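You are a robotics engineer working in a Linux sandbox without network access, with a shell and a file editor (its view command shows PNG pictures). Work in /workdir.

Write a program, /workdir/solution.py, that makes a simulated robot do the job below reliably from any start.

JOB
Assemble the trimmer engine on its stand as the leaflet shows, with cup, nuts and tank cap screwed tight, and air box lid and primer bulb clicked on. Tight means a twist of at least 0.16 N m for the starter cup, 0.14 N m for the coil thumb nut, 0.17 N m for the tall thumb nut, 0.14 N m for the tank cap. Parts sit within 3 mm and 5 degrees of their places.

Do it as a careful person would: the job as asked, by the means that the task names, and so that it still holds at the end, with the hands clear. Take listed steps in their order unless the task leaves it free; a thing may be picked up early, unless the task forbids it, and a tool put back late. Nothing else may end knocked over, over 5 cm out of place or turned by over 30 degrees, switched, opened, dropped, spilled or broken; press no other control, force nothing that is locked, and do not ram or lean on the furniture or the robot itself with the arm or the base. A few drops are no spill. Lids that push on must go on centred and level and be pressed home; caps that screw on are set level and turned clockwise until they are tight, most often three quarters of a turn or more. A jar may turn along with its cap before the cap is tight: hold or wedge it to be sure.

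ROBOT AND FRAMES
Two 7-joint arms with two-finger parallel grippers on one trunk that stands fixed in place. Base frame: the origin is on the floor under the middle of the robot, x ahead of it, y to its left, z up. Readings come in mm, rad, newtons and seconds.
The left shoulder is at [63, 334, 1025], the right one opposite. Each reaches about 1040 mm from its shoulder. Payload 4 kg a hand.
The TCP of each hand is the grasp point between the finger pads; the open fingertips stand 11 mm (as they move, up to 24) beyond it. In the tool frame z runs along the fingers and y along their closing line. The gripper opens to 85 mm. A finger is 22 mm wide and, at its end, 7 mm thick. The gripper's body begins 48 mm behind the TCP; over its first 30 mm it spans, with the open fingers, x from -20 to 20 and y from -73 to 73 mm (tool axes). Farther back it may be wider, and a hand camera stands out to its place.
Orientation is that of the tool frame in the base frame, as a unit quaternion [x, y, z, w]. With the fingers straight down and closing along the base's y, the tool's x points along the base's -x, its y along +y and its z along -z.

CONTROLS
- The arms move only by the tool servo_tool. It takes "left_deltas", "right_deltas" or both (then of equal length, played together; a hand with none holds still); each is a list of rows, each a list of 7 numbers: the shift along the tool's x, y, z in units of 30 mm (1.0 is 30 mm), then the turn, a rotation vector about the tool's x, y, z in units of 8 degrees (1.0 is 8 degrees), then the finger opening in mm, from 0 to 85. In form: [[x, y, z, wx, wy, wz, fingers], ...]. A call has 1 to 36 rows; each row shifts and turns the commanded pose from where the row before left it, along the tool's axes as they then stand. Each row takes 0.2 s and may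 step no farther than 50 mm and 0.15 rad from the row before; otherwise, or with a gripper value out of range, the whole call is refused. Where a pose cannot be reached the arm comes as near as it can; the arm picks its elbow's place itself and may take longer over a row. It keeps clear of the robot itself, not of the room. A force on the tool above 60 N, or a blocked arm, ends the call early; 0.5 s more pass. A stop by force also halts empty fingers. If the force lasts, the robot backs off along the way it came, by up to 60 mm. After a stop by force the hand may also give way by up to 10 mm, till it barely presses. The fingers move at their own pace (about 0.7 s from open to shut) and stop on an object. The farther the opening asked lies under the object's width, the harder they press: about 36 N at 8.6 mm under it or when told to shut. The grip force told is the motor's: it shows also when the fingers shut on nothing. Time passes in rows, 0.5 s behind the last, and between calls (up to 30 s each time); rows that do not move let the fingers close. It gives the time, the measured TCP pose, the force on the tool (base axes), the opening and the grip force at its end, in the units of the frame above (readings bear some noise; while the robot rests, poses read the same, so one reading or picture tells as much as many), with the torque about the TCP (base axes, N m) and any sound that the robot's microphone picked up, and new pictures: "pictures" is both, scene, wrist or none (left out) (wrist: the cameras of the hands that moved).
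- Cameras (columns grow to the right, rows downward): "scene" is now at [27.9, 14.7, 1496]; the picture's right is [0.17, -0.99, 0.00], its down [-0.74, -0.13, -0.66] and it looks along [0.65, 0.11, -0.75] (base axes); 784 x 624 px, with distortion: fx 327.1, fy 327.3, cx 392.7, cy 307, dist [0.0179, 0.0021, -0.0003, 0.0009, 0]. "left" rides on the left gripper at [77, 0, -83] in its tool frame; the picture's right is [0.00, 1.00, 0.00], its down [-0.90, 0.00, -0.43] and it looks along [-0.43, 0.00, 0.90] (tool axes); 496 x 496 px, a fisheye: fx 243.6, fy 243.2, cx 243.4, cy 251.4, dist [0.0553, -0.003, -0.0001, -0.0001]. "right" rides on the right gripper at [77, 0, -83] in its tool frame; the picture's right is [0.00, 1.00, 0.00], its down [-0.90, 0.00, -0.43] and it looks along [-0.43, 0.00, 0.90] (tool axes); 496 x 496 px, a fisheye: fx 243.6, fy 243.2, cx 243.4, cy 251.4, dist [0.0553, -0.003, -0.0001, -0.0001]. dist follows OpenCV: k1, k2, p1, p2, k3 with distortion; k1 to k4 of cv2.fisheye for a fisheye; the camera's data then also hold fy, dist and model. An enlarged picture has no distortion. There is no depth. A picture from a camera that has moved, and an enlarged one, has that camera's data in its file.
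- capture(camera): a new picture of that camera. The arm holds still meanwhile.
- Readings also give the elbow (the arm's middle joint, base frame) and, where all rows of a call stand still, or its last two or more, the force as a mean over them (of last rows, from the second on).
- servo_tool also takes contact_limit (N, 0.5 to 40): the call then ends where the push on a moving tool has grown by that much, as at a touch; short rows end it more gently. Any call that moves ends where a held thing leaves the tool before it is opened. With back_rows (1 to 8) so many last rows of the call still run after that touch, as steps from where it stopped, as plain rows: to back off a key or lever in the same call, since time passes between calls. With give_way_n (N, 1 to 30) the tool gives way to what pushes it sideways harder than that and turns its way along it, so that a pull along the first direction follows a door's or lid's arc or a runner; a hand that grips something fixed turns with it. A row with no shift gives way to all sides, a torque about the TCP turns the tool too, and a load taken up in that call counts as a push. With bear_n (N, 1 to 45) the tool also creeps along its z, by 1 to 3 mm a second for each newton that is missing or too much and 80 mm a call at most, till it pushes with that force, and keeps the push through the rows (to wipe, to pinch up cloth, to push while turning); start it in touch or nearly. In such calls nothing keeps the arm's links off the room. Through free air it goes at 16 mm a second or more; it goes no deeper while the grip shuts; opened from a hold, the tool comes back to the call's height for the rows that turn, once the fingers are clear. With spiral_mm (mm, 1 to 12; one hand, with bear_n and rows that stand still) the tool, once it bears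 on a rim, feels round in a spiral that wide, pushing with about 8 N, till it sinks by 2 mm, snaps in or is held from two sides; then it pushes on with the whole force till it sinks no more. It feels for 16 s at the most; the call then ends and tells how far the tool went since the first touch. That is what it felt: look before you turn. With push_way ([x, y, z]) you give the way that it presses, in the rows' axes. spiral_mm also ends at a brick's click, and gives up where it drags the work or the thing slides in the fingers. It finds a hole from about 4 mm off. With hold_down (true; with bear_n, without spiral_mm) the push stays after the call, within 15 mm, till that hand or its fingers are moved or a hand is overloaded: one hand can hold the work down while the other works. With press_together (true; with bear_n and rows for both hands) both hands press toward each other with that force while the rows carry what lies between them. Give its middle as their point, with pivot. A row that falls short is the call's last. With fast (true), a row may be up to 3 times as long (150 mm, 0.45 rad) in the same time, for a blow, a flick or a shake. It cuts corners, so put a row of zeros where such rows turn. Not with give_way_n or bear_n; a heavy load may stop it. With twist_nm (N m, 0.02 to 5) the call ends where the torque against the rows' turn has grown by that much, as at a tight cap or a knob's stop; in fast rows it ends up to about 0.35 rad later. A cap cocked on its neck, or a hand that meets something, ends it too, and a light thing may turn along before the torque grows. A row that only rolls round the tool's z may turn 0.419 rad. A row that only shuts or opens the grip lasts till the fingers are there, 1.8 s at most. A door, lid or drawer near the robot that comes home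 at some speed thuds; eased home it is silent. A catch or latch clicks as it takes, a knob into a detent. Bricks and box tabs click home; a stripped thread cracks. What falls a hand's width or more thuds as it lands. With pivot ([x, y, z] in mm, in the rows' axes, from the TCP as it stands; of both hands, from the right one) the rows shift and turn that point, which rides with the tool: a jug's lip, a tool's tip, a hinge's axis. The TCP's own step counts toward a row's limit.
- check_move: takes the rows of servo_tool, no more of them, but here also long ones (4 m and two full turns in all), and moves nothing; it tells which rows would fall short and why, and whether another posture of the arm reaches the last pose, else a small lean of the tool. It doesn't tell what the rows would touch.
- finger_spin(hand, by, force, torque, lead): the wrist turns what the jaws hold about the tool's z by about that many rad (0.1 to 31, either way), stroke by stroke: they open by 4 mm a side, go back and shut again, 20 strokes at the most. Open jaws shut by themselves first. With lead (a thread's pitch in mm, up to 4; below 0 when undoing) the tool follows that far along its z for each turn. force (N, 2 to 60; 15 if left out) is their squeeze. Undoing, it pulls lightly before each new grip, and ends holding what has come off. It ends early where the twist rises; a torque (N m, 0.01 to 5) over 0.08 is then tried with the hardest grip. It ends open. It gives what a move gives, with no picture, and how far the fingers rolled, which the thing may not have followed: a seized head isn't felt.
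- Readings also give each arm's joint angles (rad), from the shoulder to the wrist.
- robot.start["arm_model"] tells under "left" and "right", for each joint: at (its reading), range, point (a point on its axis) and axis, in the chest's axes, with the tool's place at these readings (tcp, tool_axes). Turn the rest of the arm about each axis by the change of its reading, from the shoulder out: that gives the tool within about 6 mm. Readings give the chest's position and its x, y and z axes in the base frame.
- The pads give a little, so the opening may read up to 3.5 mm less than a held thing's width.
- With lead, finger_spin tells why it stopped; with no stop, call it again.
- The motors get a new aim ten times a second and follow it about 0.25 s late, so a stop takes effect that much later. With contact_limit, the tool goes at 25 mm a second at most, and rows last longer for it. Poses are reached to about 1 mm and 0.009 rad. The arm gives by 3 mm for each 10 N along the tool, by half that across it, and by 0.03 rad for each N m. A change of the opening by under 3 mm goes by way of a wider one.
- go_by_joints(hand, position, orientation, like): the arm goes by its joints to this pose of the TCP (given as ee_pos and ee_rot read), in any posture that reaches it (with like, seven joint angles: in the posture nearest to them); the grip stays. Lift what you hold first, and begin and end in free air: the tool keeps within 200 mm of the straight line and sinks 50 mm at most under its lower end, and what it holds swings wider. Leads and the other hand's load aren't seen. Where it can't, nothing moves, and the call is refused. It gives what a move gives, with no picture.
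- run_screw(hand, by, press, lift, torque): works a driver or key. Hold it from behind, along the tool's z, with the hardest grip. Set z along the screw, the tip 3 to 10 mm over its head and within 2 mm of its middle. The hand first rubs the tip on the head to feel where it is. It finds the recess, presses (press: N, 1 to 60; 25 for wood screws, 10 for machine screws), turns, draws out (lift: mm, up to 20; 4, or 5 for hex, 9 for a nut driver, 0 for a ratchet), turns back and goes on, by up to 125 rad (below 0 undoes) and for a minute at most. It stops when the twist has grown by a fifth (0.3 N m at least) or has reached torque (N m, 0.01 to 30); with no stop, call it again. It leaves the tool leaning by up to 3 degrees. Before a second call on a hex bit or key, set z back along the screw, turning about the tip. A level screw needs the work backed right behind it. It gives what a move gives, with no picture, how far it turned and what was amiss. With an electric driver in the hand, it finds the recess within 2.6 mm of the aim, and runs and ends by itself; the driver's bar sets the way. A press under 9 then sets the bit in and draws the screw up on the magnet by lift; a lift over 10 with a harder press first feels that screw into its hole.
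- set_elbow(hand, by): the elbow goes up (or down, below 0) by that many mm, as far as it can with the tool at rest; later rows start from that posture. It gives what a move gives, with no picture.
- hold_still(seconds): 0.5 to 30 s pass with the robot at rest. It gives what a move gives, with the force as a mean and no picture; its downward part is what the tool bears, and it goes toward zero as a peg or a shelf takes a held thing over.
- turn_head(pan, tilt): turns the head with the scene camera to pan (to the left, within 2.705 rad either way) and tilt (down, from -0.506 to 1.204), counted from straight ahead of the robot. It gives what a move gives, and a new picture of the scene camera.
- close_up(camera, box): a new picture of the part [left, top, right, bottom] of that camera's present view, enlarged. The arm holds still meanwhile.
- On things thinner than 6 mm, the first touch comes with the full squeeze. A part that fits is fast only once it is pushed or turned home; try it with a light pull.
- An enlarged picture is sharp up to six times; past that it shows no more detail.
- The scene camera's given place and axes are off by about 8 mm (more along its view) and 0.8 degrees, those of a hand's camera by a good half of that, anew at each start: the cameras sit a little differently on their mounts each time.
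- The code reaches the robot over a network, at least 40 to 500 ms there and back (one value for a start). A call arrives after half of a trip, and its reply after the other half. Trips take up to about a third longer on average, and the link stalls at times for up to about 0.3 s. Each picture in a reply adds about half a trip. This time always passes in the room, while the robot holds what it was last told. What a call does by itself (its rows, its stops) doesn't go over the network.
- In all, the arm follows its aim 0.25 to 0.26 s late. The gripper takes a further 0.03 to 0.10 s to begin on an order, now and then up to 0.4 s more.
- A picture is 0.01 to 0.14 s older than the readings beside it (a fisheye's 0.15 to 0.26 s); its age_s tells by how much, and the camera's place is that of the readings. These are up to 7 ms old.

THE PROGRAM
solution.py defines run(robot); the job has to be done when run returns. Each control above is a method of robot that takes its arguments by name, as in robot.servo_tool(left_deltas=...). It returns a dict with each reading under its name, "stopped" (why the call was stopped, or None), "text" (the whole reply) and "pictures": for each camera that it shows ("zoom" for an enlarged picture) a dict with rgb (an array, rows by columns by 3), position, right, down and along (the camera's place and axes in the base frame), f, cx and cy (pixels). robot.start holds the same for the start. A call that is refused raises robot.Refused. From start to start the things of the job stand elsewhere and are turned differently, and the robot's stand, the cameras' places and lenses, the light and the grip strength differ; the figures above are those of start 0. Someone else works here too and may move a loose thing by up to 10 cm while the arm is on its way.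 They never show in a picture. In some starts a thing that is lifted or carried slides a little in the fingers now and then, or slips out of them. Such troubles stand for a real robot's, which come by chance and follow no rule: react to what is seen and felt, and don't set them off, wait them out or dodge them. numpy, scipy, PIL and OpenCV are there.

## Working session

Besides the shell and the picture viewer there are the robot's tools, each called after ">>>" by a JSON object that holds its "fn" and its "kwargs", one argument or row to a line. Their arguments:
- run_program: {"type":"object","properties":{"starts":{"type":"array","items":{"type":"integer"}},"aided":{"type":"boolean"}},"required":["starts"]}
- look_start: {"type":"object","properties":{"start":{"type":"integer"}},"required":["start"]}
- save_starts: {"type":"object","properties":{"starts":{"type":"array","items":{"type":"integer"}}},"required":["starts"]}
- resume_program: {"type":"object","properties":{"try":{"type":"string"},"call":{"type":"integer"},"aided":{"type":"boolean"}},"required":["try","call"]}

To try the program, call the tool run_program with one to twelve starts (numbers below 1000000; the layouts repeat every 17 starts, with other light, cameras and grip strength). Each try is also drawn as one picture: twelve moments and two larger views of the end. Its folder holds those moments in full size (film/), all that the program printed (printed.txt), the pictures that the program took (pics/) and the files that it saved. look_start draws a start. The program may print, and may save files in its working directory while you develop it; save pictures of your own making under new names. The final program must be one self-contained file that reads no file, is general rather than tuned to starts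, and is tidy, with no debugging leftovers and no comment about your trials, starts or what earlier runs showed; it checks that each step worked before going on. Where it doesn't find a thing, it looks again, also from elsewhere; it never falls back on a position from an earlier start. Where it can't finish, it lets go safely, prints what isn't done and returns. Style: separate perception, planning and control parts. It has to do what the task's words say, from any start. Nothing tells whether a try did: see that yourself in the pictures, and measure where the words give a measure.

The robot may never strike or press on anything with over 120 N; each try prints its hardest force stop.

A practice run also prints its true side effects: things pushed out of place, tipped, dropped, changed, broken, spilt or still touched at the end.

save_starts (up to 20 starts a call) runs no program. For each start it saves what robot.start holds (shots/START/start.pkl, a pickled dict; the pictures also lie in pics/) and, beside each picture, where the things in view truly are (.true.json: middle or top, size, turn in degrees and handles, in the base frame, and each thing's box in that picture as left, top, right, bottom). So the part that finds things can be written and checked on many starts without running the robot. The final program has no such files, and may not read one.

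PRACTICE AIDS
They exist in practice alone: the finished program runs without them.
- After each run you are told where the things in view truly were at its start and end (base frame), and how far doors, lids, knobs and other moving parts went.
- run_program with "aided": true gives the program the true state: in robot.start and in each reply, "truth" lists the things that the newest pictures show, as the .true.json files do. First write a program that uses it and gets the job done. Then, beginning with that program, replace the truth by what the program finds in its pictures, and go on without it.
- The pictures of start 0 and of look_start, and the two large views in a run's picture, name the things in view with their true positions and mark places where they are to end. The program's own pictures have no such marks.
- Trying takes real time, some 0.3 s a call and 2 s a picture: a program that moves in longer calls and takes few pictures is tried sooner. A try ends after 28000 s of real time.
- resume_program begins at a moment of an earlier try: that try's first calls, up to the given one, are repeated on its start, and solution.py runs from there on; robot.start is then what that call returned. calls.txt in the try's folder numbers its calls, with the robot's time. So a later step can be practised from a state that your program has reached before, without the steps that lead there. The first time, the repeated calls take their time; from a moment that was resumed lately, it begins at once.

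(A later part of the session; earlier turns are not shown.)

```bash
cd /workdir/dev; cat src/a_geometry.py src/b_models.py
```

```text
import math
from dataclasses import dataclass
from functools import cached_property, lru_cache

import cv2
import numpy as np
from scipy.spatial.transform import Rotation

# ======================================================================
# Geometry: poses are 4x4 matrices, lengths are in mm, angles in degrees
# ======================================================================

UP = np.array([0.0, 0.0, 1.0])


def frame(position=(0, 0, 0), rotation=None):
    pose = np.eye(4)
    pose[:3, 3] = position
    if rotation is not None:
        pose[:3, :3] = rotation
    return pose


def shift(x=0.0, y=0.0, z=0.0):
    return frame((x, y, z))


def turn(axis, degrees):
    return frame(rotation=Rotation.from_euler(axis, degrees, degrees=True).as_matrix())


def twist(six):
    """Pose from a shift and a rotation vector in degrees."""
    return frame(six[:3], Rotation.from_rotvec(np.radians(six[3:])).as_matrix())


def untwist(pose):
    return np.r_[pose[:3, 3], np.degrees(Rotation.from_matrix(pose[:3, :3]).as_rotvec())]


def inverse(pose):
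    return frame(-pose[:3, :3].T @ pose[:3, 3], pose[:3, :3].T)


def apply(pose, points):
    return np.asarray(points, float) @ pose[:3, :3].T + pose[:3, 3]


def unit(vectors):
    return vectors / np.maximum(np.linalg.norm(vectors, axis=-1, keepdims=True), 1e-9)


def wrap(degrees, period=360.0):
    return (degrees + period / 2) % period - period / 2


def heading(pose):
    return math.degrees(math.atan2(pose[1, 0], pose[0, 0]))


def lean(pose):
    """Angle between a pose's z axis and the vertical."""
    return math.degrees(math.acos(np.clip(pose[2, 2], -1, 1)))


def flat(x, y, z, yaw=0.0):
    return shift(x, y, z) @ turn('z', yaw)


class Slab:
    """An upright box with rounded corners; a cylinder or cone when the corners take it all.

    `edges` names the outlines that show in pictures: t(op), b(ottom) and the s(ides).
    `soft` is the radius of the bottom and the top edge. A `hole` is cut out of its shape.
    """

    def __init__(self, length, width, corner, bottom, top, at=(0, 0), taper=0.0, soft=(0.0, 0.0),
                 edges='tbs', hole=False, pose=None):
        self.core = np.array([length / 2 - corner, width / 2 - corner])
        self.corner, self.bottom, self.top, self.taper = corner, bottom, top, taper
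        self.soft, self.edges, self.hole = soft, edges, hole
        self.pose = shift(*at) @ (np.eye(4) if pose is None else pose)
        self.back = inverse(self.pose)

    def radius(self, z):
        return self.corner - self.taper * np.clip((z - self.bottom) / (self.top - self.bottom), 0, 1)

    def distance(self, points):
        """Signed distance of points from the surface."""
        local = apply(self.back, points)
        beyond = np.abs(local[..., :2]) - self.core
        z = local[..., 2]
        under, over = self.bottom + self.soft[0] - z, z - self.top + self.soft[1]
        soft, ends = np.where(under > over, *self.soft), np.maximum(under, over)
        side = (np.linalg.norm(np.maximum(beyond, 0), axis=-1)
                + np.minimum(beyond.max(axis=-1), 0) - self.radius(z) + soft)
        return np.hypot(np.maximum(side, 0), np.maximum(ends, 0)) + np.minimum(np.maximum(side, ends), 0) - soft

    def outline(self, z, spacing):
        """Points and outward normals round the slab at a height."""
        least = 5 if not self.core.any() else 1 if self.corner > 1.6 else 0
        per_corner = int(np.clip(round(self.corner * math.pi / 2 / spacing), least, 14))
        centres, angles = [], []
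        signs = np.array([(1, 1), (-1, 1), (-1, -1), (1, -1), (1, 1)])
        for k in range(4):
            count = min(round(2 * self.core[k % 2] / spacing), 24)
            share = np.r_[np.zeros(per_corner), (np.arange(count) + 0.5) / max(count, 1)][:, None]
            centres.append((signs[k] * (1 - share) + signs[k + 1] * share) * self.core)
            angles.append(k + np.r_[(np.arange(per_corner) + 0.5) / max(per_corner, 1), np.ones(count)])
        angles = np.concatenate(angles) * math.pi / 2
        normals = np.c_[np.cos(angles), np.sin(angles), np.zeros(len(angles))]
        points = np.c_[np.vstack(centres), np.full(len(angles), z)] + self.radius(z) * normals
        return apply(self.pose, points), normals @ self.pose[:3, :3].T

    def flanks(self, eye, spacing):
        """Points and tangents of the two lines where the side turns away from an eye."""
        eye = apply(self.back, eye)
        low, high = self.bottom + self.soft[0], self.top - self.soft[1]
        count = int(np.clip(round((high - low) / spacing), 1, 10))
        z = low + (high - low) * (np.arange(count) + 0.5) / count
        slope = self.taper / (self.top - self.bottom)
        points, tangents = [], []
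        for side in (1, -1):
            centre = np.zeros(2)
            for _ in range(3):
                way = eye[:2] - centre
                cosine = (self.corner - slope * (eye[2] - self.bottom)) / max(math.hypot(*way), 1e-6)
                angle = math.atan2(way[1], way[0]) + side * math.acos(max(-1, min(cosine, 1)))
                normal = np.array([math.cos(angle), math.sin(angle)])
                centre = np.sign(normal) * self.core
            points.append(np.c_[centre + self.radius(z)[:, None] * normal, z])
            tangents.append(np.tile(np.r_[-slope * normal, 1] * (abs(cosine) < 0.8), (count, 1)))
        return apply(self.pose, np.vstack(points)), unit(np.vstack(tangents)) @ self.pose[:3, :3].T


def rod(diameter, bottom, top, **options):
    return Slab(diameter, diameter, diameter / 2, bottom, top, **options)


def bore(diameter, bottom, top, **options):
    return rod(diameter, bottom, top, **{'edges': 'tb', 'hole': True, **options})


def mark(length, width, corner, z, **options):
    """A flat marking on a level face."""
    return Slab(length, width, corner, z - 0.1, z + 0.1, edges='t', **options)


class Shape:
    """A solid made of slabs, with the edges by which it is seen."""

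    def __init__(self, *slabs, spacing=2.5):
        self.slabs, self.spacing = slabs, spacing
        self.solids = [s for s in slabs if not s.hole]
        self.holes = [s for s in slabs if s.hole]
        rims = [np.zeros((0, 11))]
        for slab in slabs:
            for name, z, soft, way in (('b', slab.bottom, slab.soft[0], -1), ('t', slab.top, slab.soft[1], 1)):
                if name in slab.edges:
                    points, normals = slab.outline(z, spacing)
                    axes = np.tile(way * slab.pose[:3, 2], (len(points), 1))
                    free = self._free(slab, points - 0.3 * soft * (normals + axes))
                    rims.append(np.c_[points, normals, axes, np.full(len(points), soft), free])
        self.rims = np.vstack(rims)
        self.skin = np.vstack([s.outline(z, 6.0)[0] for s in self.solids for z in (s.bottom, s.top)])
        low, high = self.skin.min(axis=0), self.skin.max(axis=0)
        self.middle, self.height = (low + high) / 2, high[2]
        self.size = float(np.linalg.norm(self.skin - self.middle, axis=1).max())

    def _free(self, slab, points):
        """Which of a slab's edge points are not merged into other slabs."""
        others = [s for s in (self.holes if slab.hole else self.solids) if s is not slab and s.top - s.bottom > 0.3]
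        return np.all([np.ones(len(points), bool)] + [s.distance(points) > 0.05 for s in others], axis=0)

    def distance(self, points):
        distance = np.min([s.distance(points) for s in self.solids], axis=0)
        for hole in self.holes:
            distance = np.maximum(distance, 0.25 - hole.distance(points))
        return distance

    def contour(self, eye):
        """All edge points and tangents as seen from an eye, and which of them are real edges."""
        corners, out, axes, soft, free = np.split(self.rims, [3, 6, 9, 10], axis=1)
        ways = eye - corners + soft * (out + axes)
        sideways, endways = (ways * out).sum(axis=1), (ways * axes).sum(axis=1)
        grazing = sideways * endways < 0
        angle = np.where(grazing, np.arctan2(np.abs(sideways), np.abs(endways)), math.pi / 4)[:, None]
        points = [corners + soft * ((np.cos(angle) - 1) * out + (np.sin(angle) - 1) * axes)]
        tangents = [np.cross(axes, out)]
        real = [(free[:, 0] > 0) & (grazing | (soft[:, 0] <= 1.0))]
        for slab in self.solids:
            if 's' in slab.edges:
                on, along = slab.flanks(eye, self.spacing)
                points.append(on)
                tangents.append(along)
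                real.append(along.any(axis=1))
        return np.vstack(points), np.vstack(tangents), np.concatenate(real)

    def hides(self, points, eye, margin=-0.15):
        """Which points this shape hides from an eye; both are given in the shape's frame."""
        ways = unit(eye - points)
        nearest = ((self.middle - points) * ways).sum(axis=1)
        miss = np.linalg.norm(points + nearest[:, None] * ways - self.middle, axis=1)
        half = np.sqrt(np.maximum((self.size + abs(margin)) ** 2 - miss ** 2, 0))
        gone, end = np.maximum(nearest - half, 0.6), np.minimum(nearest + half, np.linalg.norm(eye - points, axis=1))
        hidden = np.zeros(len(points), bool)
        open_ = np.flatnonzero(gone < end)
        while len(open_):
            room = self.distance(points[open_] + gone[open_, None] * ways[open_]) - margin
            hidden[open_] = room < 0
            gone[open_] += np.maximum(room, 0.6)
            open_ = open_[(room >= 0) & (gone[open_] < end[open_])]
        return hidden


# ======================================================================
# What the leaflet and the kit say: shapes, grips and the order of assembly
# ======================================================================

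def pair(make):
    return [make(1), make(-1)]


# The stand's frame: origin on the bench under the crankshaft, x toward the cylinder, z up.
PLATE = Slab(235, 320, 1.5, 0, 7.5, at=(47.5, 5), edges='t')
STAND = Shape(
    PLATE,
    *[rod(6.8, 0, 8.2, at=(47.5 + a * 107.2, 5 + b * 149.9), edges='t') for a in (1, -1) for b in (1, -1)],
    rod(90, 7, 55, edges=''),
    rod(112.7, 54, 60, soft=(0, 0.5), edges='t'),
    Slab(97.3, 94.6, 14, 54, 60, at=(48.65, 0), soft=(0, 0.5), edges='t'),
    Slab(20, 148, 10, 54, 60, edges=''),
    rod(37.9, 59, 60.6, edges='t'),
    *[rod(7.6, 59, 60.9, at=(a * 21.2, b * 30.8), edges='t') for a in (1, -1) for b in (1, -1)],
    rod(19.2, 59, 62.7, edges='t'),
    rod(12, 59, 91.1, soft=(0, 1), edges='s'),
    rod(8, 90, 104.2, soft=(0, 1.2), edges=''),
    *pair(lambda s: rod(5, 59, 92.3, at=(62, s * 26), soft=(0, 1), edges='s')),
    *pair(lambda s: rod(12, 59, 108.7, at=(0, s * 64), soft=(0, 0.8), edges='s')),
    *pair(lambda s: rod(6, 108, 130.5, at=(0, s * 64), soft=(0, 1), edges='')),
    Slab(125, 60, 2, 7, 62, at=(80, 0), edges=''),
    Slab(60, 14, 5, 26, 42, at=(145, 0), edges=''),
    Slab(58, 46, 6, 7, 50, at=(66, 62), edges=''),
    Slab(35.3, 33.2, 3, 25, 50.6, at=(65.4, -70.5), soft=(2, 2), edges='t'),
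    Slab(60.8, 48.8, 5, 7, 54.2, at=(66, -116), soft=(0, 0.5), edges='t'),
    Slab(55.1, 43.3, 3, 46.2, 54.3, at=(66, -116), hole=True, edges=''),
    Slab(60, 28, 1, 7, 12, at=(10, -116), edges=''),
    rod(23.4, 7, 46.3, at=(-4, -116), soft=(0, 0.6), edges='ts'),
    rod(7.7, 46, 53.3, at=(-4, -116), soft=(0, 1.5), edges='ts'),
    Slab(135.5, 26.4, 2, 7, 20, at=(20, 121.7), soft=(0, 0.8), edges='t'),
    Slab(24, 80, 2, 7, 18, at=(0, 75), edges=''),
    *pair(lambda s: rod(6, 19, 35.8, at=(20 + s * 54, 121.7), soft=(0, 1.2), edges='s')),
    spacing=4)

LEAFLET = Shape(Slab(4, 420, 0.5, 0, 297, pose=turn('y', 17)), spacing=10)


@dataclass(frozen=True)
class Grip:
    """Where the pads take a part: the width there, the height of the fingertips' lowest corner
    and of the top of the gripped face, and the hand's heading on the part (None: any)."""
    width: float
    low: float
    high: float
    heading: float = None
    at: tuple = (0.0, 0.0)


@dataclass(frozen=True, eq=False)
class Kind:
    """A sort of part. Its frame is at its foot, turned as on the stand.

    `period` is the turn after which it looks the same again (0: round).
    """
    name: str
    shape: Shape
    colour: str
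    period: float
    grips: tuple


def thumb_nut(stem, shoulder, head, height, hole):
    return Shape(rod(stem, 0, shoulder + 1, edges='bs'), rod(head, shoulder, height, soft=(0.5, 0.5)),
                 bore(hole, 0, height), spacing=1.5)


FLYWHEEL = Kind('flywheel', Shape(
    rod(87.6, 0, 11.3, soft=(0.5, 0.5)), rod(33.9, 1, 28.6, soft=(0, 0.5), edges='ts'),
    bore(13.2, 0, 28.6, edges='t')), 'metal', 0, (Grip(34, 19, 28),))
CUP = Kind('starter cup', Shape(
    rod(35, 0, 16.3, soft=(0.5, 0.5)), bore(28.9, 5.7, 16.3, edges='t'), bore(9.9, 0, 5.6), spacing=1.5),
    'gold', 0, (Grip(35, 3, 16),))
SPACER = Kind('coil spacer', Shape(
    rod(14, 0, 10, soft=(0.3, 0.3)), bore(5.7, 0, 10), spacing=1.2), 'white', 0, (Grip(14, 1.5, 10),))
COIL = Kind('ignition coil', Shape(
    Slab(17.9, 69.4, 4, 0, 8.6, soft=(0.3, 0.3)),
    Slab(33, 21.6, 3, 0, 19.3, at=(5.1, 0), soft=(2, 2)), mark(29, 17.6, 1, 19.3, at=(5.1, 0)),
    *pair(lambda s: Slab(20, 8.4, 0.1, 0, 8.6, at=(-9, s * 16.5))),
    *pair(lambda s: bore(6.5, 0, 8.6, at=(0, s * 26))), spacing=2),
    'black', 360, (Grip(21.6, 10, 18, 0, (3, 0)),))
COIL_NUT = Kind('coil thumb nut', thumb_nut(12.6, 12.8, 19.3, 22, 6.3), 'brass', 0, (Grip(19.6, 12, 22),))
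BULB = Kind('primer bulb', Shape(
    rod(20.9, 0, 9, soft=(0.5, 0.5)), rod(19.8, 1, 20.1, soft=(0, 9.85), edges='ts'), spacing=1.5),
    'teal', 0, (Grip(21, 1.5, 9),))
FILTER = Kind('air filter', Shape(
    Slab(54, 42, 3, 0, 17.9, soft=(0.6, 0.6)), mark(47.2, 35.2, 0.3, 17.9)),
    'orange', 180, (Grip(42, 9.5, 18, 0), Grip(54, 9.5, 18, 90)))
LID = Kind('air box lid', Shape(
    Slab(67.6, 55.5, 9, 0, 20.2, soft=(0.5, 2.5)), *[mark(2.8, 33.8, 1, 20.2, at=(7 * k, 0)) for k in range(-3, 4)]),
    'grey', 180, (Grip(55.5, 6, 18, 0), Grip(67.6, 6, 18, 90)))
MOUNT = Kind('tank mount', Shape(
    rod(20.9, 0, 7.5, soft=(0.5, 0.5)), rod(11.9, 1, 19.2, soft=(0, 1.5), edges='ts'), bore(6.8, 0, 19.2),
    spacing=1.5), 'black', 0, (Grip(12, 8.5, 18),))
TANK = Kind('fuel tank', Shape(
    Slab(81.3, 55.3, 10, 0, 51.1, soft=(3, 5.4)), rod(30.5, 50, 66, soft=(0, 0.8), edges='s'),
    bore(24.8, 46, 66, edges='t'), Slab(129.7, 22, 11, 0, 5.3, soft=(0.3, 0.3)),
    *pair(lambda s: bore(13.1, 0, 5.3, at=(s * 54, 0)))),
    'cream', 180, (Grip(55.3, 22, 46, 0), Grip(31, 53, 66)))
CAP = Kind('tank cap', Shape(rod(40.6, 0, 18.5, soft=(0.5, 2)), spacing=1.5), 'yellow', 0, (Grip(41, 4, 17),))
COVER = Kind('fan cover', Shape(
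    rod(105.7, 0, 52.9, soft=(0.3, 1.5)), Slab(93.7, 87.7, 12, 0, 52.9, at=(46.85, 0), soft=(0.3, 1.5)),
    rod(54.2, 52, 62.4, soft=(0, 0.8), edges='ts'), bore(44.1, 0, 62.4, edges='t'),
    Slab(17.9, 145.6, 8.95, 48.4, 52.9, soft=(0.3, 1)), *pair(lambda s: bore(7.2, 48.4, 52.9, at=(0, s * 64))),
    *[mark(3, 55.6, 1.4, 52.9, at=(59.8 + 8 * k, 0)) for k in range(4)], spacing=3.5),
    'blue', 360, (Grip(54, 54, 62),))
STARTER = Kind('pull starter', Shape(
    rod(83.6, 0, 18.4, soft=(0.5, 4)), rod(49, 5, 31.7, soft=(0, 2), edges='s'), mark(45, 45, 22.5, 31.7),
    Slab(18.8, 146.6, 9.4, 0, 6, soft=(0.3, 0.3)), *pair(lambda s: bore(7.2, 0, 6, at=(0, s * 64))),
    rod(13.2, -24.2, 24.2, at=(-61.9, 0, 11.6), pose=turn('x', 90), soft=(0.6, 0.6)),
    rod(10.2, -58, -40, at=(0, 0, 11.6), pose=turn('y', 90), edges='s'), spacing=3),
    'beige', 360, (Grip(49, 20.5, 30),))
TALL_NUT = Kind('tall thumb nut', thumb_nut(13.4, 16.2, 23.6, 24.8, 6.5), 'black', 0, (Grip(23.6, 14, 25),))


@dataclass(frozen=True, eq=False)
class Step:
    """A part and its seat on the stand. `entry` is how far above the seat it first meets its pin;
    `fix` is how it is made fast, and `tight` the twist (N m) that a thread needs."""
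    kind: Kind
    seat: tuple
    entry: float
    fix: str = 'set'
    tight: float = 0.0


STEPS = (
    Step(FLYWHEEL, (0, 0, 62.7), 41.5),
    Step(CUP, (0, 0, 91.3), 13, 'screw', 0.16),
    *pair(lambda s: Step(SPACER, (62, s * 26, 60), 32.3)),
    Step(COIL, (62, 0, 70), 22.3),
    *pair(lambda s: Step(COIL_NUT, (62, s * 26, 78.6), 13.7, 'screw', 0.14)),
    Step(BULB, (-4, -116, 46.3), 7, 'click'),
    Step(FILTER, (66, -116, 46.2), 8),
    Step(LID, (66, -116, 48), 16, 'click'),
    *pair(lambda s: Step(MOUNT, (20 + s * 54, 121.7, 20), 15.8)),
    Step(TANK, (20, 121.7, 27.5), 11.7),
    Step(CAP, (20, 121.7, 79), 14.5, 'screw', 0.14),
    Step(COVER, (0, 0, 60), 48),
    Step(STARTER, (0, 0, 113), 17.5),
    *pair(lambda s: Step(TALL_NUT, (0, s * 64, 119), 11.5, 'screw', 0.17)),
)


# The hand, in the tool's frame.
CAMERA_MOUNT = shift(77, 0, -83) @ turn('y', -25.5) @ turn('z', 90)
WIDEST = 85.0
PAD_HALF_WIDTH = 11.0


def fingertip(gap):
    """How far the fingertips stand beyond the TCP: they swing forward as they close."""
    return math.sqrt(57.5 ** 2 - (gap / 2 - 5.6) ** 2) - 33.1


@lru_cache(maxsize=None)
def fingers_shape(gap):
    tip, half = fingertip(gap), gap / 2
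    knuckle = 58 + gap / 5.5
    return Shape(
        *pair(lambda s: Slab(22, 7, 0.5, tip - 38, tip, at=(0, s * (half + 3.5)), edges='')),
        *pair(lambda s: Slab(20, 13, 0.5, tip - 40, tip - 16, at=(0, s * (half + 6.5)), edges='')),
        *pair(lambda s: Slab(28, 24, 2, tip - 56, tip - 36, at=(0, s * (half + 12)), edges='')),
        *pair(lambda s: Slab(38, 36, 2, tip - 70, tip - 50, at=(0, s * (half + 16)), edges='')),
        Slab(40, 2 * knuckle, 3, -80, min(tip - 62, -48), edges=''))


HAND_BODY = Shape(
    Slab(76, 130, 20, -150, -78, edges=''), rod(100, -330, -150, edges=''),
    Slab(50, 50, 5, -125, -72, at=(80, 0), edges=''), Slab(50, 100, 10, -200, -140, at=(60, 0), edges=''))
```

```bash
cd /workdir/dev; cat src/c_view.py src/e_reach.py src/g_arm.py
```

```text
# ======================================================================
# Perception: shapes are found in pictures by their colours and fitted by their edges
# ======================================================================

class View:
    """A picture without distortion and the pose of its camera (x right, y down, z along)."""

    def __init__(self, picture, pose, screens=()):
        self.rgb, self.pose, self.screens = picture['rgb'], pose, list(screens)
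        self.focal, self.centre = picture['f'], np.array([picture['cx'], picture['cy']])
        self.size = np.array(self.rgb.shape[1::-1])
        self.tone = cv2.GaussianBlur(np.sqrt(self.rgb.astype(np.float32) + 4) * 16, (0, 0), 0.9)

    @property
    def eye(self):
        return self.pose[:3, 3]

    def project(self, points, pose=None):
        local = apply(inverse(self.pose if pose is None else pose), points)
        return self.centre + self.focal * local[..., :2] / np.maximum(local[..., 2:], 1e-3)

    def rays(self, pixels):
        pixels = np.asarray(pixels, float)
        local = np.concatenate([(pixels - self.centre) / self.focal, np.ones_like(pixels[..., :1])], axis=-1)
        return local @ self.pose[:3, :3].T

    def on_level(self, pixels, z):
        """Where the rays of pixels meet a level plane."""
        rays = self.rays(pixels)
        return self.eye + rays * (z - self.eye[2]) / rays[..., 2:]

    def scale(self, point):
        """Pixels for each mm at a point."""
        return self.focal / apply(inverse(self.pose), point)[2]

    def shows(self, pixels, border=3):
        return np.all((pixels > border) & (pixels < self.size - 1 - border), axis=-1)

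    def normals(self, points, tangents):
        along = unit(self.project(points + 0.1 * tangents) - self.project(points))
        return np.c_[-along[:, 1], along[:, 0]]

    def edges_near(self, pixels, normals, reach, least=2.2):
        """For each pixel, the offset along its normal to the likeliest edge, and that edge's strength."""
        steps = np.arange(-math.ceil(reach) - 2, math.ceil(reach) + 2.1, 0.5)
        along = np.c_[normals[:, 1], -normals[:, 0]]
        profile = 0
        for aside in (-1.5, 0, 1.5):
            spots = ((pixels + aside * along)[:, None] + steps[:, None] * normals[:, None]).astype(np.float32)
            profile += cv2.remap(self.tone, spots[..., 0], spots[..., 1], cv2.INTER_CUBIC,
                                 borderMode=cv2.BORDER_REPLICATE) / 3
        slope = np.linalg.norm(profile[:, 2:] - profile[:, :-2], axis=-1) / math.sqrt(3)
        before, here, after, steps = slope[:, :-2], slope[:, 1:-1], slope[:, 2:], steps[2:-2]
        merit = np.where((here >= before) & (here > after) & (here > least),
                         np.sqrt(here) * np.exp(-0.5 * (steps / (0.7 * reach)) ** 2), 0)
        best = np.arange(len(pixels)), merit.argmax(axis=1)
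        bend = np.minimum(before[best] - 2 * here[best] + after[best], -1e-6)
        offset = steps[best[1]] + 0.25 * np.clip((before[best] - after[best]) / bend, -1, 1)
        return offset, np.where(merit[best] > 0, here[best], 0)

    def reduced(self, factor):
        rgb = cv2.resize(self.rgb, None, fx=factor, fy=factor, interpolation=cv2.INTER_AREA)
        cx, cy = (self.centre + 0.5) * factor - 0.5
        return View({'rgb': rgb, 'f': self.focal * factor, 'cx': cx, 'cy': cy}, self.pose, self.screens)

    @cached_property
    def edge_maps(self):
        """For eight directions, how surely an edge runs across that direction near each pixel."""
        dx, dy = (cv2.Sobel(self.tone, cv2.CV_32F, *order, scale=1 / 8) for order in ((1, 0), (0, 1)))
        slopes = [np.linalg.norm(dx * math.cos(k * math.pi / 8) + dy * math.sin(k * math.pi / 8), axis=2)
                  for k in range(8)]
        clean = [np.maximum(slopes[k] - 1.2 * slopes[k - 4] - 1.0, 0) for k in range(8)]
        return np.array([slope / (slope + 6) for slope in clean], np.float32)

    def unscreened(self, points, screens):
        """Which points no other thing hides."""
        seen = np.ones(len(points), bool)
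        for shape, pose in screens:
            back = inverse(pose)
            seen[seen] = ~shape.hides(apply(back, points[seen]), apply(back, self.eye), margin=0.4)
        return seen

    def edges_of(self, shape, pose, screens=(), inside=True):
        """A shape's edge points and tangents, in its own frame, that this picture should show."""
        eye = apply(inverse(pose), self.eye)
        points, tangents, seen = shape.contour(eye)
        placed = apply(pose, points)
        if inside:
            seen &= self.shows(self.project(placed))
        seen[seen] = ~shape.hides(points[seen], eye)
        seen[seen] = self.unscreened(placed[seen], [*self.screens, *screens])
        return points[seen], tangents[seen]


def fit_edges(views, shape, model, spreads, reaches, screens=()):
    """Adjusts numbers until a shape's edges lie on those of the pictures.

    `model(numbers, view)` gives the camera's and the shape's pose; `spreads` says how far each
    number may be from zero, and `reaches` how far (mm) edges are looked for, round by round.
    """
    spreads = np.asarray(spreads, float)
    numbers, free = np.zeros(len(spreads)), np.flatnonzero(spreads)
    given = [view.pose for view in views]
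    for reach in reaches:
        rows, misses, weights, widths = [], [], [], []
        for view, camera in zip(views, given):
            view.pose, pose = model(numbers, camera)
            points, tangents = view.edges_of(shape, pose, screens)
            if len(points) < 6:
                continue
            scale = view.scale(apply(pose, points.mean(axis=0)))
            pixels = view.project(apply(pose, points))
            normals = view.normals(apply(pose, points), tangents @ pose[:3, :3].T)
            width = max(2.0, reach * scale)
            offsets, strengths = view.edges_near(pixels, normals, width)
            moved = (model(numbers + 1e-3 * np.eye(len(numbers))[k], camera) for k in free)
            rows.append(np.stack([((view.project(apply(p, points), c) - pixels) * normals).sum(axis=1) / 1e-3
                                  for c, p in moved], axis=1))
            misses.append(offsets)
            weights.append(np.sqrt(np.minimum(strengths / 10, 1)) / max(1.0, 0.35 * scale))
            widths.append(np.full(len(points), 0.3 * width))
        if not rows:
            break
        rows, misses, weights, widths = np.vstack(rows), *map(np.concatenate, (misses, weights, widths))
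        step = np.zeros(len(free))
        for _ in range(8):
            trust = weights / np.sqrt(1 + ((rows @ step - misses) / widths) ** 2)
            step = np.linalg.lstsq(np.vstack([rows * trust[:, None], np.diag(1 / spreads[free])]),
                                   np.r_[misses * trust, -numbers[free] / spreads[free]], rcond=None)[0]
        numbers[free] += step
    for view, camera in zip(views, given):
        view.pose = camera
    return numbers


def fit_pose(views, shape, guess, spreads, reaches=(2.5, 1.5, 0.8, 0.5, 0.5), about=None, screens=()):
    """Fits a shape's pose; `spreads` are its six freedoms along and about the axes of `about`."""
    about = guess if about is None else about
    rest = inverse(about) @ guess
    numbers = fit_edges(views, shape, lambda six, camera: (camera, about @ twist(six) @ rest),
                        spreads, reaches, screens)
    return about @ twist(numbers) @ rest


def edge_support(view, shape, pose, screens=()):
    """The share of a shape's visible edges that the picture has in the right place."""
    points, tangents = view.edges_of(shape, pose, screens)
    if len(points) < 12:
        return 0.0
    points, tangents = apply(pose, points), tangents @ pose[:3, :3].T
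    slack = max(1.0, 0.45 * view.scale(points.mean(axis=0)))
    offsets, strengths = view.edges_near(view.project(points), view.normals(points, tangents), 1.5 * slack)
    return float(np.mean((np.abs(offsets) < slack) * np.minimum(strengths / 4, 1)))


def match_edges(view, shape, guesses, radius, keep=1):
    """Slides each guessed pose level by up to `radius`; gives the poses whose edges match best."""
    middle = apply(guesses[0], shape.middle)
    small = view.reduced(min(1.0, (0.3 + 18 / shape.size) / view.scale(middle)))
    span = int(radius * small.scale(middle)) + 1
    border = span + int(2 * shape.size * small.scale(middle))
    maps = np.pad(small.edge_maps, ((0, 0), (border, border), (border, border)), constant_values=0.1)
    results = []
    for guess in guesses:
        points, tangents = small.edges_of(shape, guess, inside=False)
        points, tangents = apply(guess, points), tangents @ guess[:3, :3].T
        normals = small.normals(points, tangents)
        bins = np.round(np.arctan2(normals[:, 1], normals[:, 0]) * 8 / math.pi).astype(int) % 8
        corners = np.round(small.project(points)).astype(int) + border - span
        usable = np.all((corners >= 0) & (corners + 2 * span < maps.shape[:0:-1]), axis=1)
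        if usable.sum() < 12:
            continue
        total = sum(maps[k, v:v + 2 * span + 1, u:u + 2 * span + 1]
                    for k, (u, v) in zip(bins[usable], corners[usable])) / usable.sum()
        _, best, _, place = cv2.minMaxLoc(total)
        centre = points.mean(axis=0)
        moved = small.on_level(small.project(centre) + place - span, centre[2])
        results.append((best, frame(moved - centre) @ guess))
    return [pose for _, pose in sorted(results, key=lambda result: -result[0])[:keep]]


# ======================================================================
# Planning: what the arms reach, and grips and paths that touch nothing else
# ======================================================================

WRIST_BEHIND_TCP = 309.5
FARTHEST_WRIST, NEAREST_WRIST = 722.0, 320.0


def hand_pose(position, facing, tilt):
    """Fingers down, the camera's side facing a heading, the fingers leaning that way by `tilt`."""
    return frame(position) @ turn('z', facing) @ turn('x', 180) @ turn('y', tilt)


def viewing_pose(target, facing, tilt, distance, above=6.0):
    """The hand's pose that shows a target a little above the middle of its camera's picture."""
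    camera = hand_pose((0, 0, 0), facing, tilt) @ CAMERA_MOUNT @ turn('x', above)
    return hand_pose(np.asarray(target) - apply(camera, (0, 0, distance)), facing, tilt)


class Reach:
    """The space of one arm, told by the distance of its wrist from its shoulder."""

    def __init__(self, shoulder):
        self.shoulder = np.asarray(shoulder, float)

    def bearing(self, position):
        way = np.asarray(position)[:2] - self.shoulder[:2]
        return math.degrees(math.atan2(way[1], way[0]))

    def stretch(self, pose):
        return float(np.linalg.norm(apply(pose, (0, 0, -WRIST_BEHIND_TCP)) - self.shoulder))

    def roll(self, pose):
        """How far the hand is turned from facing away from the shoulder."""
        return wrap(math.degrees(math.atan2(pose[0, 1], -pose[1, 1])) - self.bearing(pose[:3, 3]))

    def margin(self, pose):
        """Positive where the pose is within comfortable reach."""
        stretch = self.stretch(pose)
        return min(FARTHEST_WRIST - stretch, stretch - NEAREST_WRIST, 140 - abs(self.roll(pose)))

    def eased(self, pose):
        """The pose, leant about its TCP by as little as brings it within reach."""
        axis = np.cross(UP, unit((pose[:3, 3] - self.shoulder) * (1, 1, 0)))
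        for _ in range(60):
            stretch = self.stretch(pose)
            if NEAREST_WRIST - 5 <= stretch <= FARTHEST_WRIST + 3:
                break
            leant = twist(np.r_[0, 0, 0, axis * (-1 if stretch > FARTHEST_WRIST else 1)])
            pose = frame(pose[:3, 3], leant[:3, :3] @ pose[:3, :3])
        return pose

    def between(self, start, end):
        """Poses along a straight line, rolling the way that keeps the wrist off its stop."""
        turned = (self.roll(end) - self.roll(start)
                  + self.bearing(end[:3, 3]) - self.bearing(start[:3, 3]))
        rest = untwist(inverse(turn('z', turned) @ start) @ end)[3:]
        way = end[:3, 3] - start[:3, 3]
        count = math.ceil(max(np.linalg.norm(way) / 40, (abs(turned) + np.linalg.norm(rest)) / 7, 1e-6))
        return [frame(start[:3, 3] + share * way,
                      (turn('z', share * turned) @ start @ twist(np.r_[0, 0, 0, share * rest]))[:3, :3])
                for share in np.arange(1, count + 1) / count]


# ======================================================================
# Control: moving the arms and taking pictures
# ======================================================================

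class Trouble(Exception):
    """Something did not work; the step may be tried again."""


def camera_pose(picture):
    axes = np.array([picture['right'], picture['down'], picture['along']], float).T
    return frame(picture['position'], Rotation.from_matrix(axes).as_matrix())


def lens_pixels(lens, points):
    """Pixels of points, given in the camera's frame, in its full picture."""
    radius = np.maximum(np.hypot(points[:, 0], points[:, 1]), 1e-6)
    if lens.get('model') == 'fisheye':
        angle = np.arctan2(radius, points[:, 2])
        bent = angle * (1 + lens['dist'][0] * angle ** 2 + lens['dist'][1] * angle ** 4)
    else:
        slope = radius / np.maximum(points[:, 2], 1e-3)
        bent = slope * (1 + lens['dist'][0] * slope ** 2)
    return (lens['cx'], lens['cy']) + lens['f'] * points[:, :2] * (bent / radius)[:, None]


def enlarge(robot, camera, lens, target, radius):
    """An enlarged picture of a ball round a target that is given in the camera's frame."""
    size = np.array(lens['rgb'].shape[1::-1])
    middle = lens_pixels(lens, target[None])[0]
    half = max(lens['f'] * math.atan2(radius, np.linalg.norm(target)), size[1] / 12) * size / size[1]
    half = np.minimum(half, size / 2)
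    middle = np.clip(middle, half, size - half)
    return robot.close_up(camera=camera, box=[int(v) for v in (*(middle - half), *(middle + half))])['pictures']['zoom']


class Head:
    """The scene camera."""

    def __init__(self, robot):
        self.robot, self.lens = robot, robot.start['pictures']['scene']
        self.correction = np.eye(4)

    def face(self, target):
        way = np.asarray(target) - self.lens['position']
        pan, tilt = math.atan2(way[1], way[0]), math.atan2(-way[2], math.hypot(way[0], way[1]))
        self.lens = self.robot.turn_head(pan=pan, tilt=min(tilt, 1.2))['pictures']['scene']

    def look(self, target, radius):
        local = apply(inverse(camera_pose(self.lens) @ self.correction), target)
        picture = enlarge(self.robot, 'scene', self.lens, local, radius)
        return View(picture, camera_pose(picture) @ self.correction)


class Arm:
    """One arm with its gripper and its camera."""

    def __init__(self, robot, side):
        self.robot, self.side = robot, side
        self.read(robot.start)
        joints = robot.start['arm_model'][side]['point']
        self.reach = Reach(np.add(robot.start['chest position'], (*joints[0][:2], joints[1][2])))
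        self.lens = robot.start['pictures'][side]
        self.lens_offset = frame((self.pose @ CAMERA_MOUNT)[:3, 3] - self.lens['position'])
        self.mount = CAMERA_MOUNT
        self.opening = WIDEST

    def read(self, reply):
        side = self.side
        self.reply = reply
        self.pose = frame(reply[f'{side}_ee_pos'], Rotation.from_quat(reply[f'{side}_ee_rot']).as_matrix())
        self.gap = reply[f'{side}_finger_gap']
        self.force = np.array(reply[f'{side}_wrist_force'], float)
        self.moment = np.array(reply[f'{side}_moment'], float)
        return reply

    @property
    def position(self):
        return self.pose[:3, 3]

    def rows(self, poses, stride=45.0):
        """Rows of servo_tool that lead through poses from where the hand is."""
        rows, here = [], self.pose
        for pose in poses:
            way = untwist(inverse(here) @ pose)
            count = math.ceil(max(np.linalg.norm(way[:3]) / stride, np.linalg.norm(way[3:]) / 8, 1e-6))
            for k in range(count):
                back = Rotation.from_rotvec(-np.radians(way[3:]) * k / count)
                rows.append([*(back.apply(way[:3]) / count / 30), *(way[3:] / count / 8), self.opening])
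            here = pose
        return [[float(value) for value in row] for row in rows]

    def still(self, count):
        return [[0.0] * 6 + [float(self.opening)]] * count

    def play(self, rows, **options):
        """Runs rows; gives why they were stopped, or None."""
        for first in range(0, len(rows), 36):
            self.read(self.robot.servo_tool(**{f'{self.side}_deltas': rows[first:first + 36]},
                                            pictures='none', **options))
            if self.reply['stopped']:
                break
        return self.reply['stopped']

    def follow(self, poses, stride=45.0, rest=2, **options):
        return self.play(self.rows(poses, stride) + self.still(rest), **options)

    def set_opening(self, opening):
        self.opening = float(np.clip(opening, 0, WIDEST))
        self.play(self.still(3))

    def swing_to(self, pose):
        """Goes to a pose by the joints, into the plain posture with the elbow up."""
        bearing = math.radians(self.reach.bearing(pose[:3, 3]))
        self.read(self.robot.go_by_joints(
            hand=self.side, position=pose[:3, 3].tolist(),
            orientation=Rotation.from_matrix(pose[:3, :3]).as_quat().tolist(),
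            like=[-bearing if self.side == 'left' else bearing, 0.4, 0, 1.5, 0, 1.2, 0]))

    def look(self, target, radius):
        """An enlarged view of a ball round a target; it also brings the hand's pose up to date."""
        local = apply(inverse(self.pose @ self.mount), target)
        picture = enlarge(self.robot, self.side, self.lens, local, radius)
        self.pose = self.lens_offset @ camera_pose(picture) @ inverse(CAMERA_MOUNT)
        return View(picture, self.pose @ self.mount, [(fingers_shape(round(self.gap)), self.pose)])
```

View /workdir/start0/pics/000_scene.png

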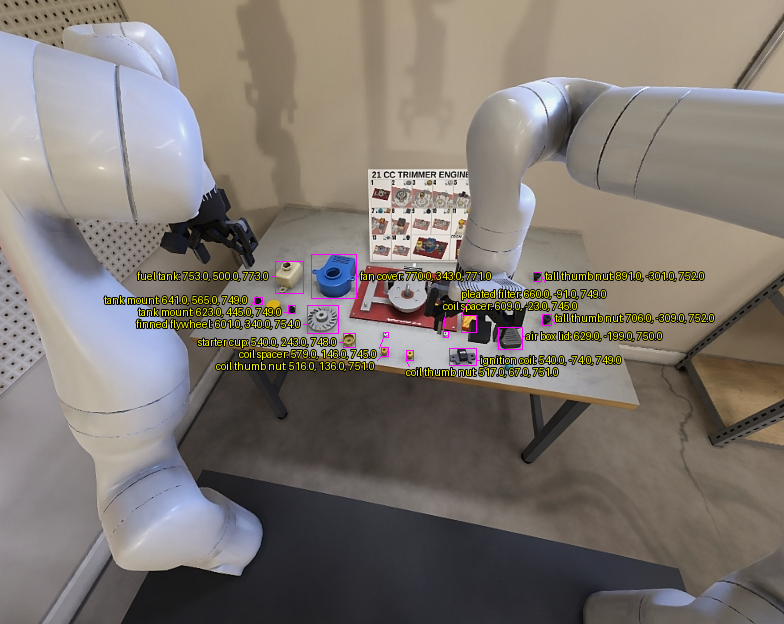

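>>> {"fn": "run_program", "kwargs": {
  "starts": [0,1,2]
}}

```text
start 0: the program ran to its end; ended at 65 s after 26 calls; force stops 0; side effects: none; picture: runs/010_start0/film.png
truly, at the start (base frame, mm): finned flywheel middle [601.0, 340.0, 754.0], turned -71.0 degrees; coil spacer middle [579.0, 146.0, 745.0], turned -87.0 degrees; coil spacer middle [609.0, -23.0, 745.0], turned -116.0 degrees; ignition coil middle [540.0, -74.0, 749.0], turned -75.0 degrees; fan cover middle [770.0, 343.0, 771.0], turned -95.0 degrees; pull starter middle [782.0, -135.0, 756.0], turned -82.0 degrees; pleated filter middle [660.0, -91.0, 749.0], turned -95.0 degrees; tank mount middle [623.0, 445.0, 749.0], turned -109.0 degrees; tank mount middle [641.0, 565.0, 749.0], turned -112.0 degrees; fuel tank middle [753.0, 500.0, 773.0], turned -98.0 degrees; starter cup middle [540.0, 243.0, 748.0], turned -104.0 degrees; coil thumb nut middle [516.0, 136.0, 751.0], turned -110.0 degrees; coil thumb nut middle [517.0, 67.0, 751.0], turned -129.0 degrees; tall thumb nut middle [706.0, -309.0, 752.0], turned -94.0 degrees; tall thumb nut middle [891.0, -301.0, 752.0], turned -60.0 degrees; air box lid middle [629.0, -199.0, 750.0], turned -75.0 degrees
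truly, at the end (base frame, mm): finned flywheel middle [601.0, 340.0, 754.0], turned -71.0 degrees; coil spacer middle [579.0, 146.0, 745.0], turned -87.0 degrees; coil spacer middle [609.0, -23.0, 745.0], turned -116.0 degrees; ignition coil middle [540.0, -74.0, 749.0], turned -75.0 degrees; fan cover middle [770.0, 343.0, 771.0], turned -95.0 degrees; pull starter middle [782.0, -135.0, 756.0], turned -82.0 degrees; pleated filter middle [660.0, -91.0, 749.0], turned -95.0 degrees; tank mount middle [623.0, 445.0, 749.0], turned -109.0 degrees; tank mount middle [641.0, 565.0, 749.0], turned -112.0 degrees; fuel tank middle [753.0, 500.0, 773.0], turned -98.0 degrees; starter cup middle [540.0, 243.0, 748.0], turned -104.0 degrees; coil thumb nut middle [516.0, 136.0, 751.0], turned -110.0 degrees; coil thumb nut middle [517.0, 67.0, 751.0], turned -129.0 degrees; tall thumb nut middle [706.0, -309.0, 752.0], turned -94.0 degrees; tall thumb nut middle [891.0, -301.0, 752.0], turned -60.0 degrees; air box lid middle [629.0, -199.0, 750.0], turned -75.0 degrees
stand [685.  86. 740.] 0 237 318

start 1: the program ran to its end; ended at 58 s after 26 calls; force stops 0; side effects: none; picture: runs/010_start1/film.png
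truly, at the start (base frame, mm): finned flywheel middle [568.0, 331.0, 754.0], turned -118.0 degrees; coil spacer middle [616.0, 202.0, 745.0], turned -87.0 degrees; coil spacer middle [569.0, 114.0, 745.0], turned -106.0 degrees; ignition coil middle [534.0, -108.0, 749.0], turned -81.0 degrees; fan cover middle [772.0, 367.0, 771.0], turned -85.0 degrees; pull starter middle [779.0, -144.0, 756.0], turned -86.0 degrees; pleated filter middle [647.0, -102.0, 749.0], turned -125.0 degrees; tank mount middle [511.0, 449.0, 749.0], turned -104.0 degrees; tank mount middle [652.0, 446.0, 749.0], turned -99.0 degrees; fuel tank middle [756.0, 524.0, 773.0], turned -87.0 degrees; starter cup middle [563.0, 206.0, 748.0], turned -89.0 degrees; coil thumb nut middle [609.0, 95.0, 751.0], turned -122.0 degrees; coil thumb nut middle [588.0, -12.0, 751.0], turned -63.0 degrees; tall thumb nut middle [869.0, -182.0, 752.0], turned -79.0 degrees; tall thumb nut middle [722.0, -306.0, 752.0], turned -59.0 degrees; air box lid middle [632.0, -251.0, 750.0], turned -76.0 degrees
truly, at the end (base frame, mm): finned flywheel middle [568.0, 331.0, 754.0], turned -118.0 degrees; coil spacer middle [616.0, 202.0, 745.0], turned -87.0 degrees; coil spacer middle [569.0, 114.0, 745.0], turned -106.0 degrees; ignition coil middle [534.0, -108.0, 749.0], turned -81.0 degrees; fan cover middle [772.0, 367.0, 771.0], turned -85.0 degrees; pull starter middle [779.0, -144.0, 756.0], turned -86.0 degrees; pleated filter middle [647.0, -102.0, 749.0], turned -125.0 degrees; tank mount middle [511.0, 449.0, 749.0], turned -104.0 degrees; tank mount middle [652.0, 446.0, 749.0], turned -99.0 degrees; fuel tank middle [756.0, 524.0, 773.0], turned -87.0 degrees; starter cup middle [563.0,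 206.0, 748.0], turned -89.0 degrees; coil thumb nut middle [609.0, 95.0, 751.0], turned -122.0 degrees; coil thumb nut middle [588.0, -12.0, 751.0], turned -63.0 degrees; tall thumb nut middle [869.0, -182.0, 752.0], turned -79.0 degrees; tall thumb nut middle [722.0, -306.0, 752.0], turned -59.0 degrees; air box lid middle [632.0, -251.0, 750.0], turned -76.0 degrees
stand [663.  97. 740.] 0 311 228

start 2: the program ran to its end; ended at 63 s after 26 calls; force stops 0; side effects: none; picture: runs/010_start2/film.png
truly, at the start (base frame, mm): finned flywheel middle [572.0, 323.0, 754.0], turned -86.0 degrees; coil spacer middle [614.0, 167.0, 745.0], turned -77.0 degrees; coil spacer middle [559.0, 156.0, 745.0], turned -55.0 degrees; ignition coil middle [543.0, -85.0, 749.0], turned -97.0 degrees; fan cover middle [728.0, 344.0, 771.0], turned -71.0 degrees; pull starter middle [841.0, -159.0, 756.0], turned -88.0 degrees; pleated filter middle [727.0, -145.0, 749.0], turned -117.0 degrees; tank mount middle [615.0, 471.0, 749.0], turned -127.0 degrees; tank mount middle [545.0, 511.0, 749.0], turned -95.0 degrees; fuel tank middle [867.0, 515.0, 773.0], turned -72.0 degrees; starter cup middle [536.0, 221.0, 748.0], turned -88.0 degrees; coil thumb nut middle [581.0, 40.0, 751.0], turned -84.0 degrees; coil thumb nut middle [602.0, -93.0, 751.0], turned -75.0 degrees; tall thumb nut middle [750.0, -331.0, 752.0], turned -57.0 degrees; tall thumb nut middle [694.0, -343.0, 752.0], turned -80.0 degrees; air box lid middle [662.0, -252.0, 750.0], turned -113.0 degrees
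truly, at the end (base frame, mm): finned flywheel middle [572.0, 323.0, 754.0], turned -86.0 degrees; coil spacer middle [614.0, 167.0, 745.0], turned -77.0 degrees; coil spacer middle [559.0, 156.0, 745.0], turned -55.0 degrees; ignition coil middle [543.0, -85.0, 749.0], turned -97.0 degrees; fan cover middle [728.0, 344.0, 771.0], turned -71.0 degrees; pull starter middle [841.0, -159.0, 756.0], turned -88.0 degrees; pleated filter middle [727.0, -145.0, 749.0], turned -117.0 degrees; tank mount middle [615.0, 471.0, 749.0], turned -127.0 degrees; tank mount middle [545.0, 511.0, 749.0], turned -95.0 degrees; fuel tank middle [867.0, 515.0, 773.0], turned -72.0 degrees; starter cup middle [536.0, 221.0, 748.0], turned -88.0 degrees; coil thumb nut middle [581.0, 40.0, 751.0], turned -84.0 degrees; coil thumb nut middle [602.0, -93.0, 751.0], turned -75.0 degrees; tall thumb nut middle [750.0, -331.0, 752.0], turned -57.0 degrees; tall thumb nut middle [694.0, -343.0, 752.0], turned -80.0 degrees; air box lid middle [662.0, -252.0, 750.0], turned -113.0 degrees
stand [693. 120. 740.] 0 324 241
short left -45 4.0551232348270885
short right 0 4.244448290687502
```

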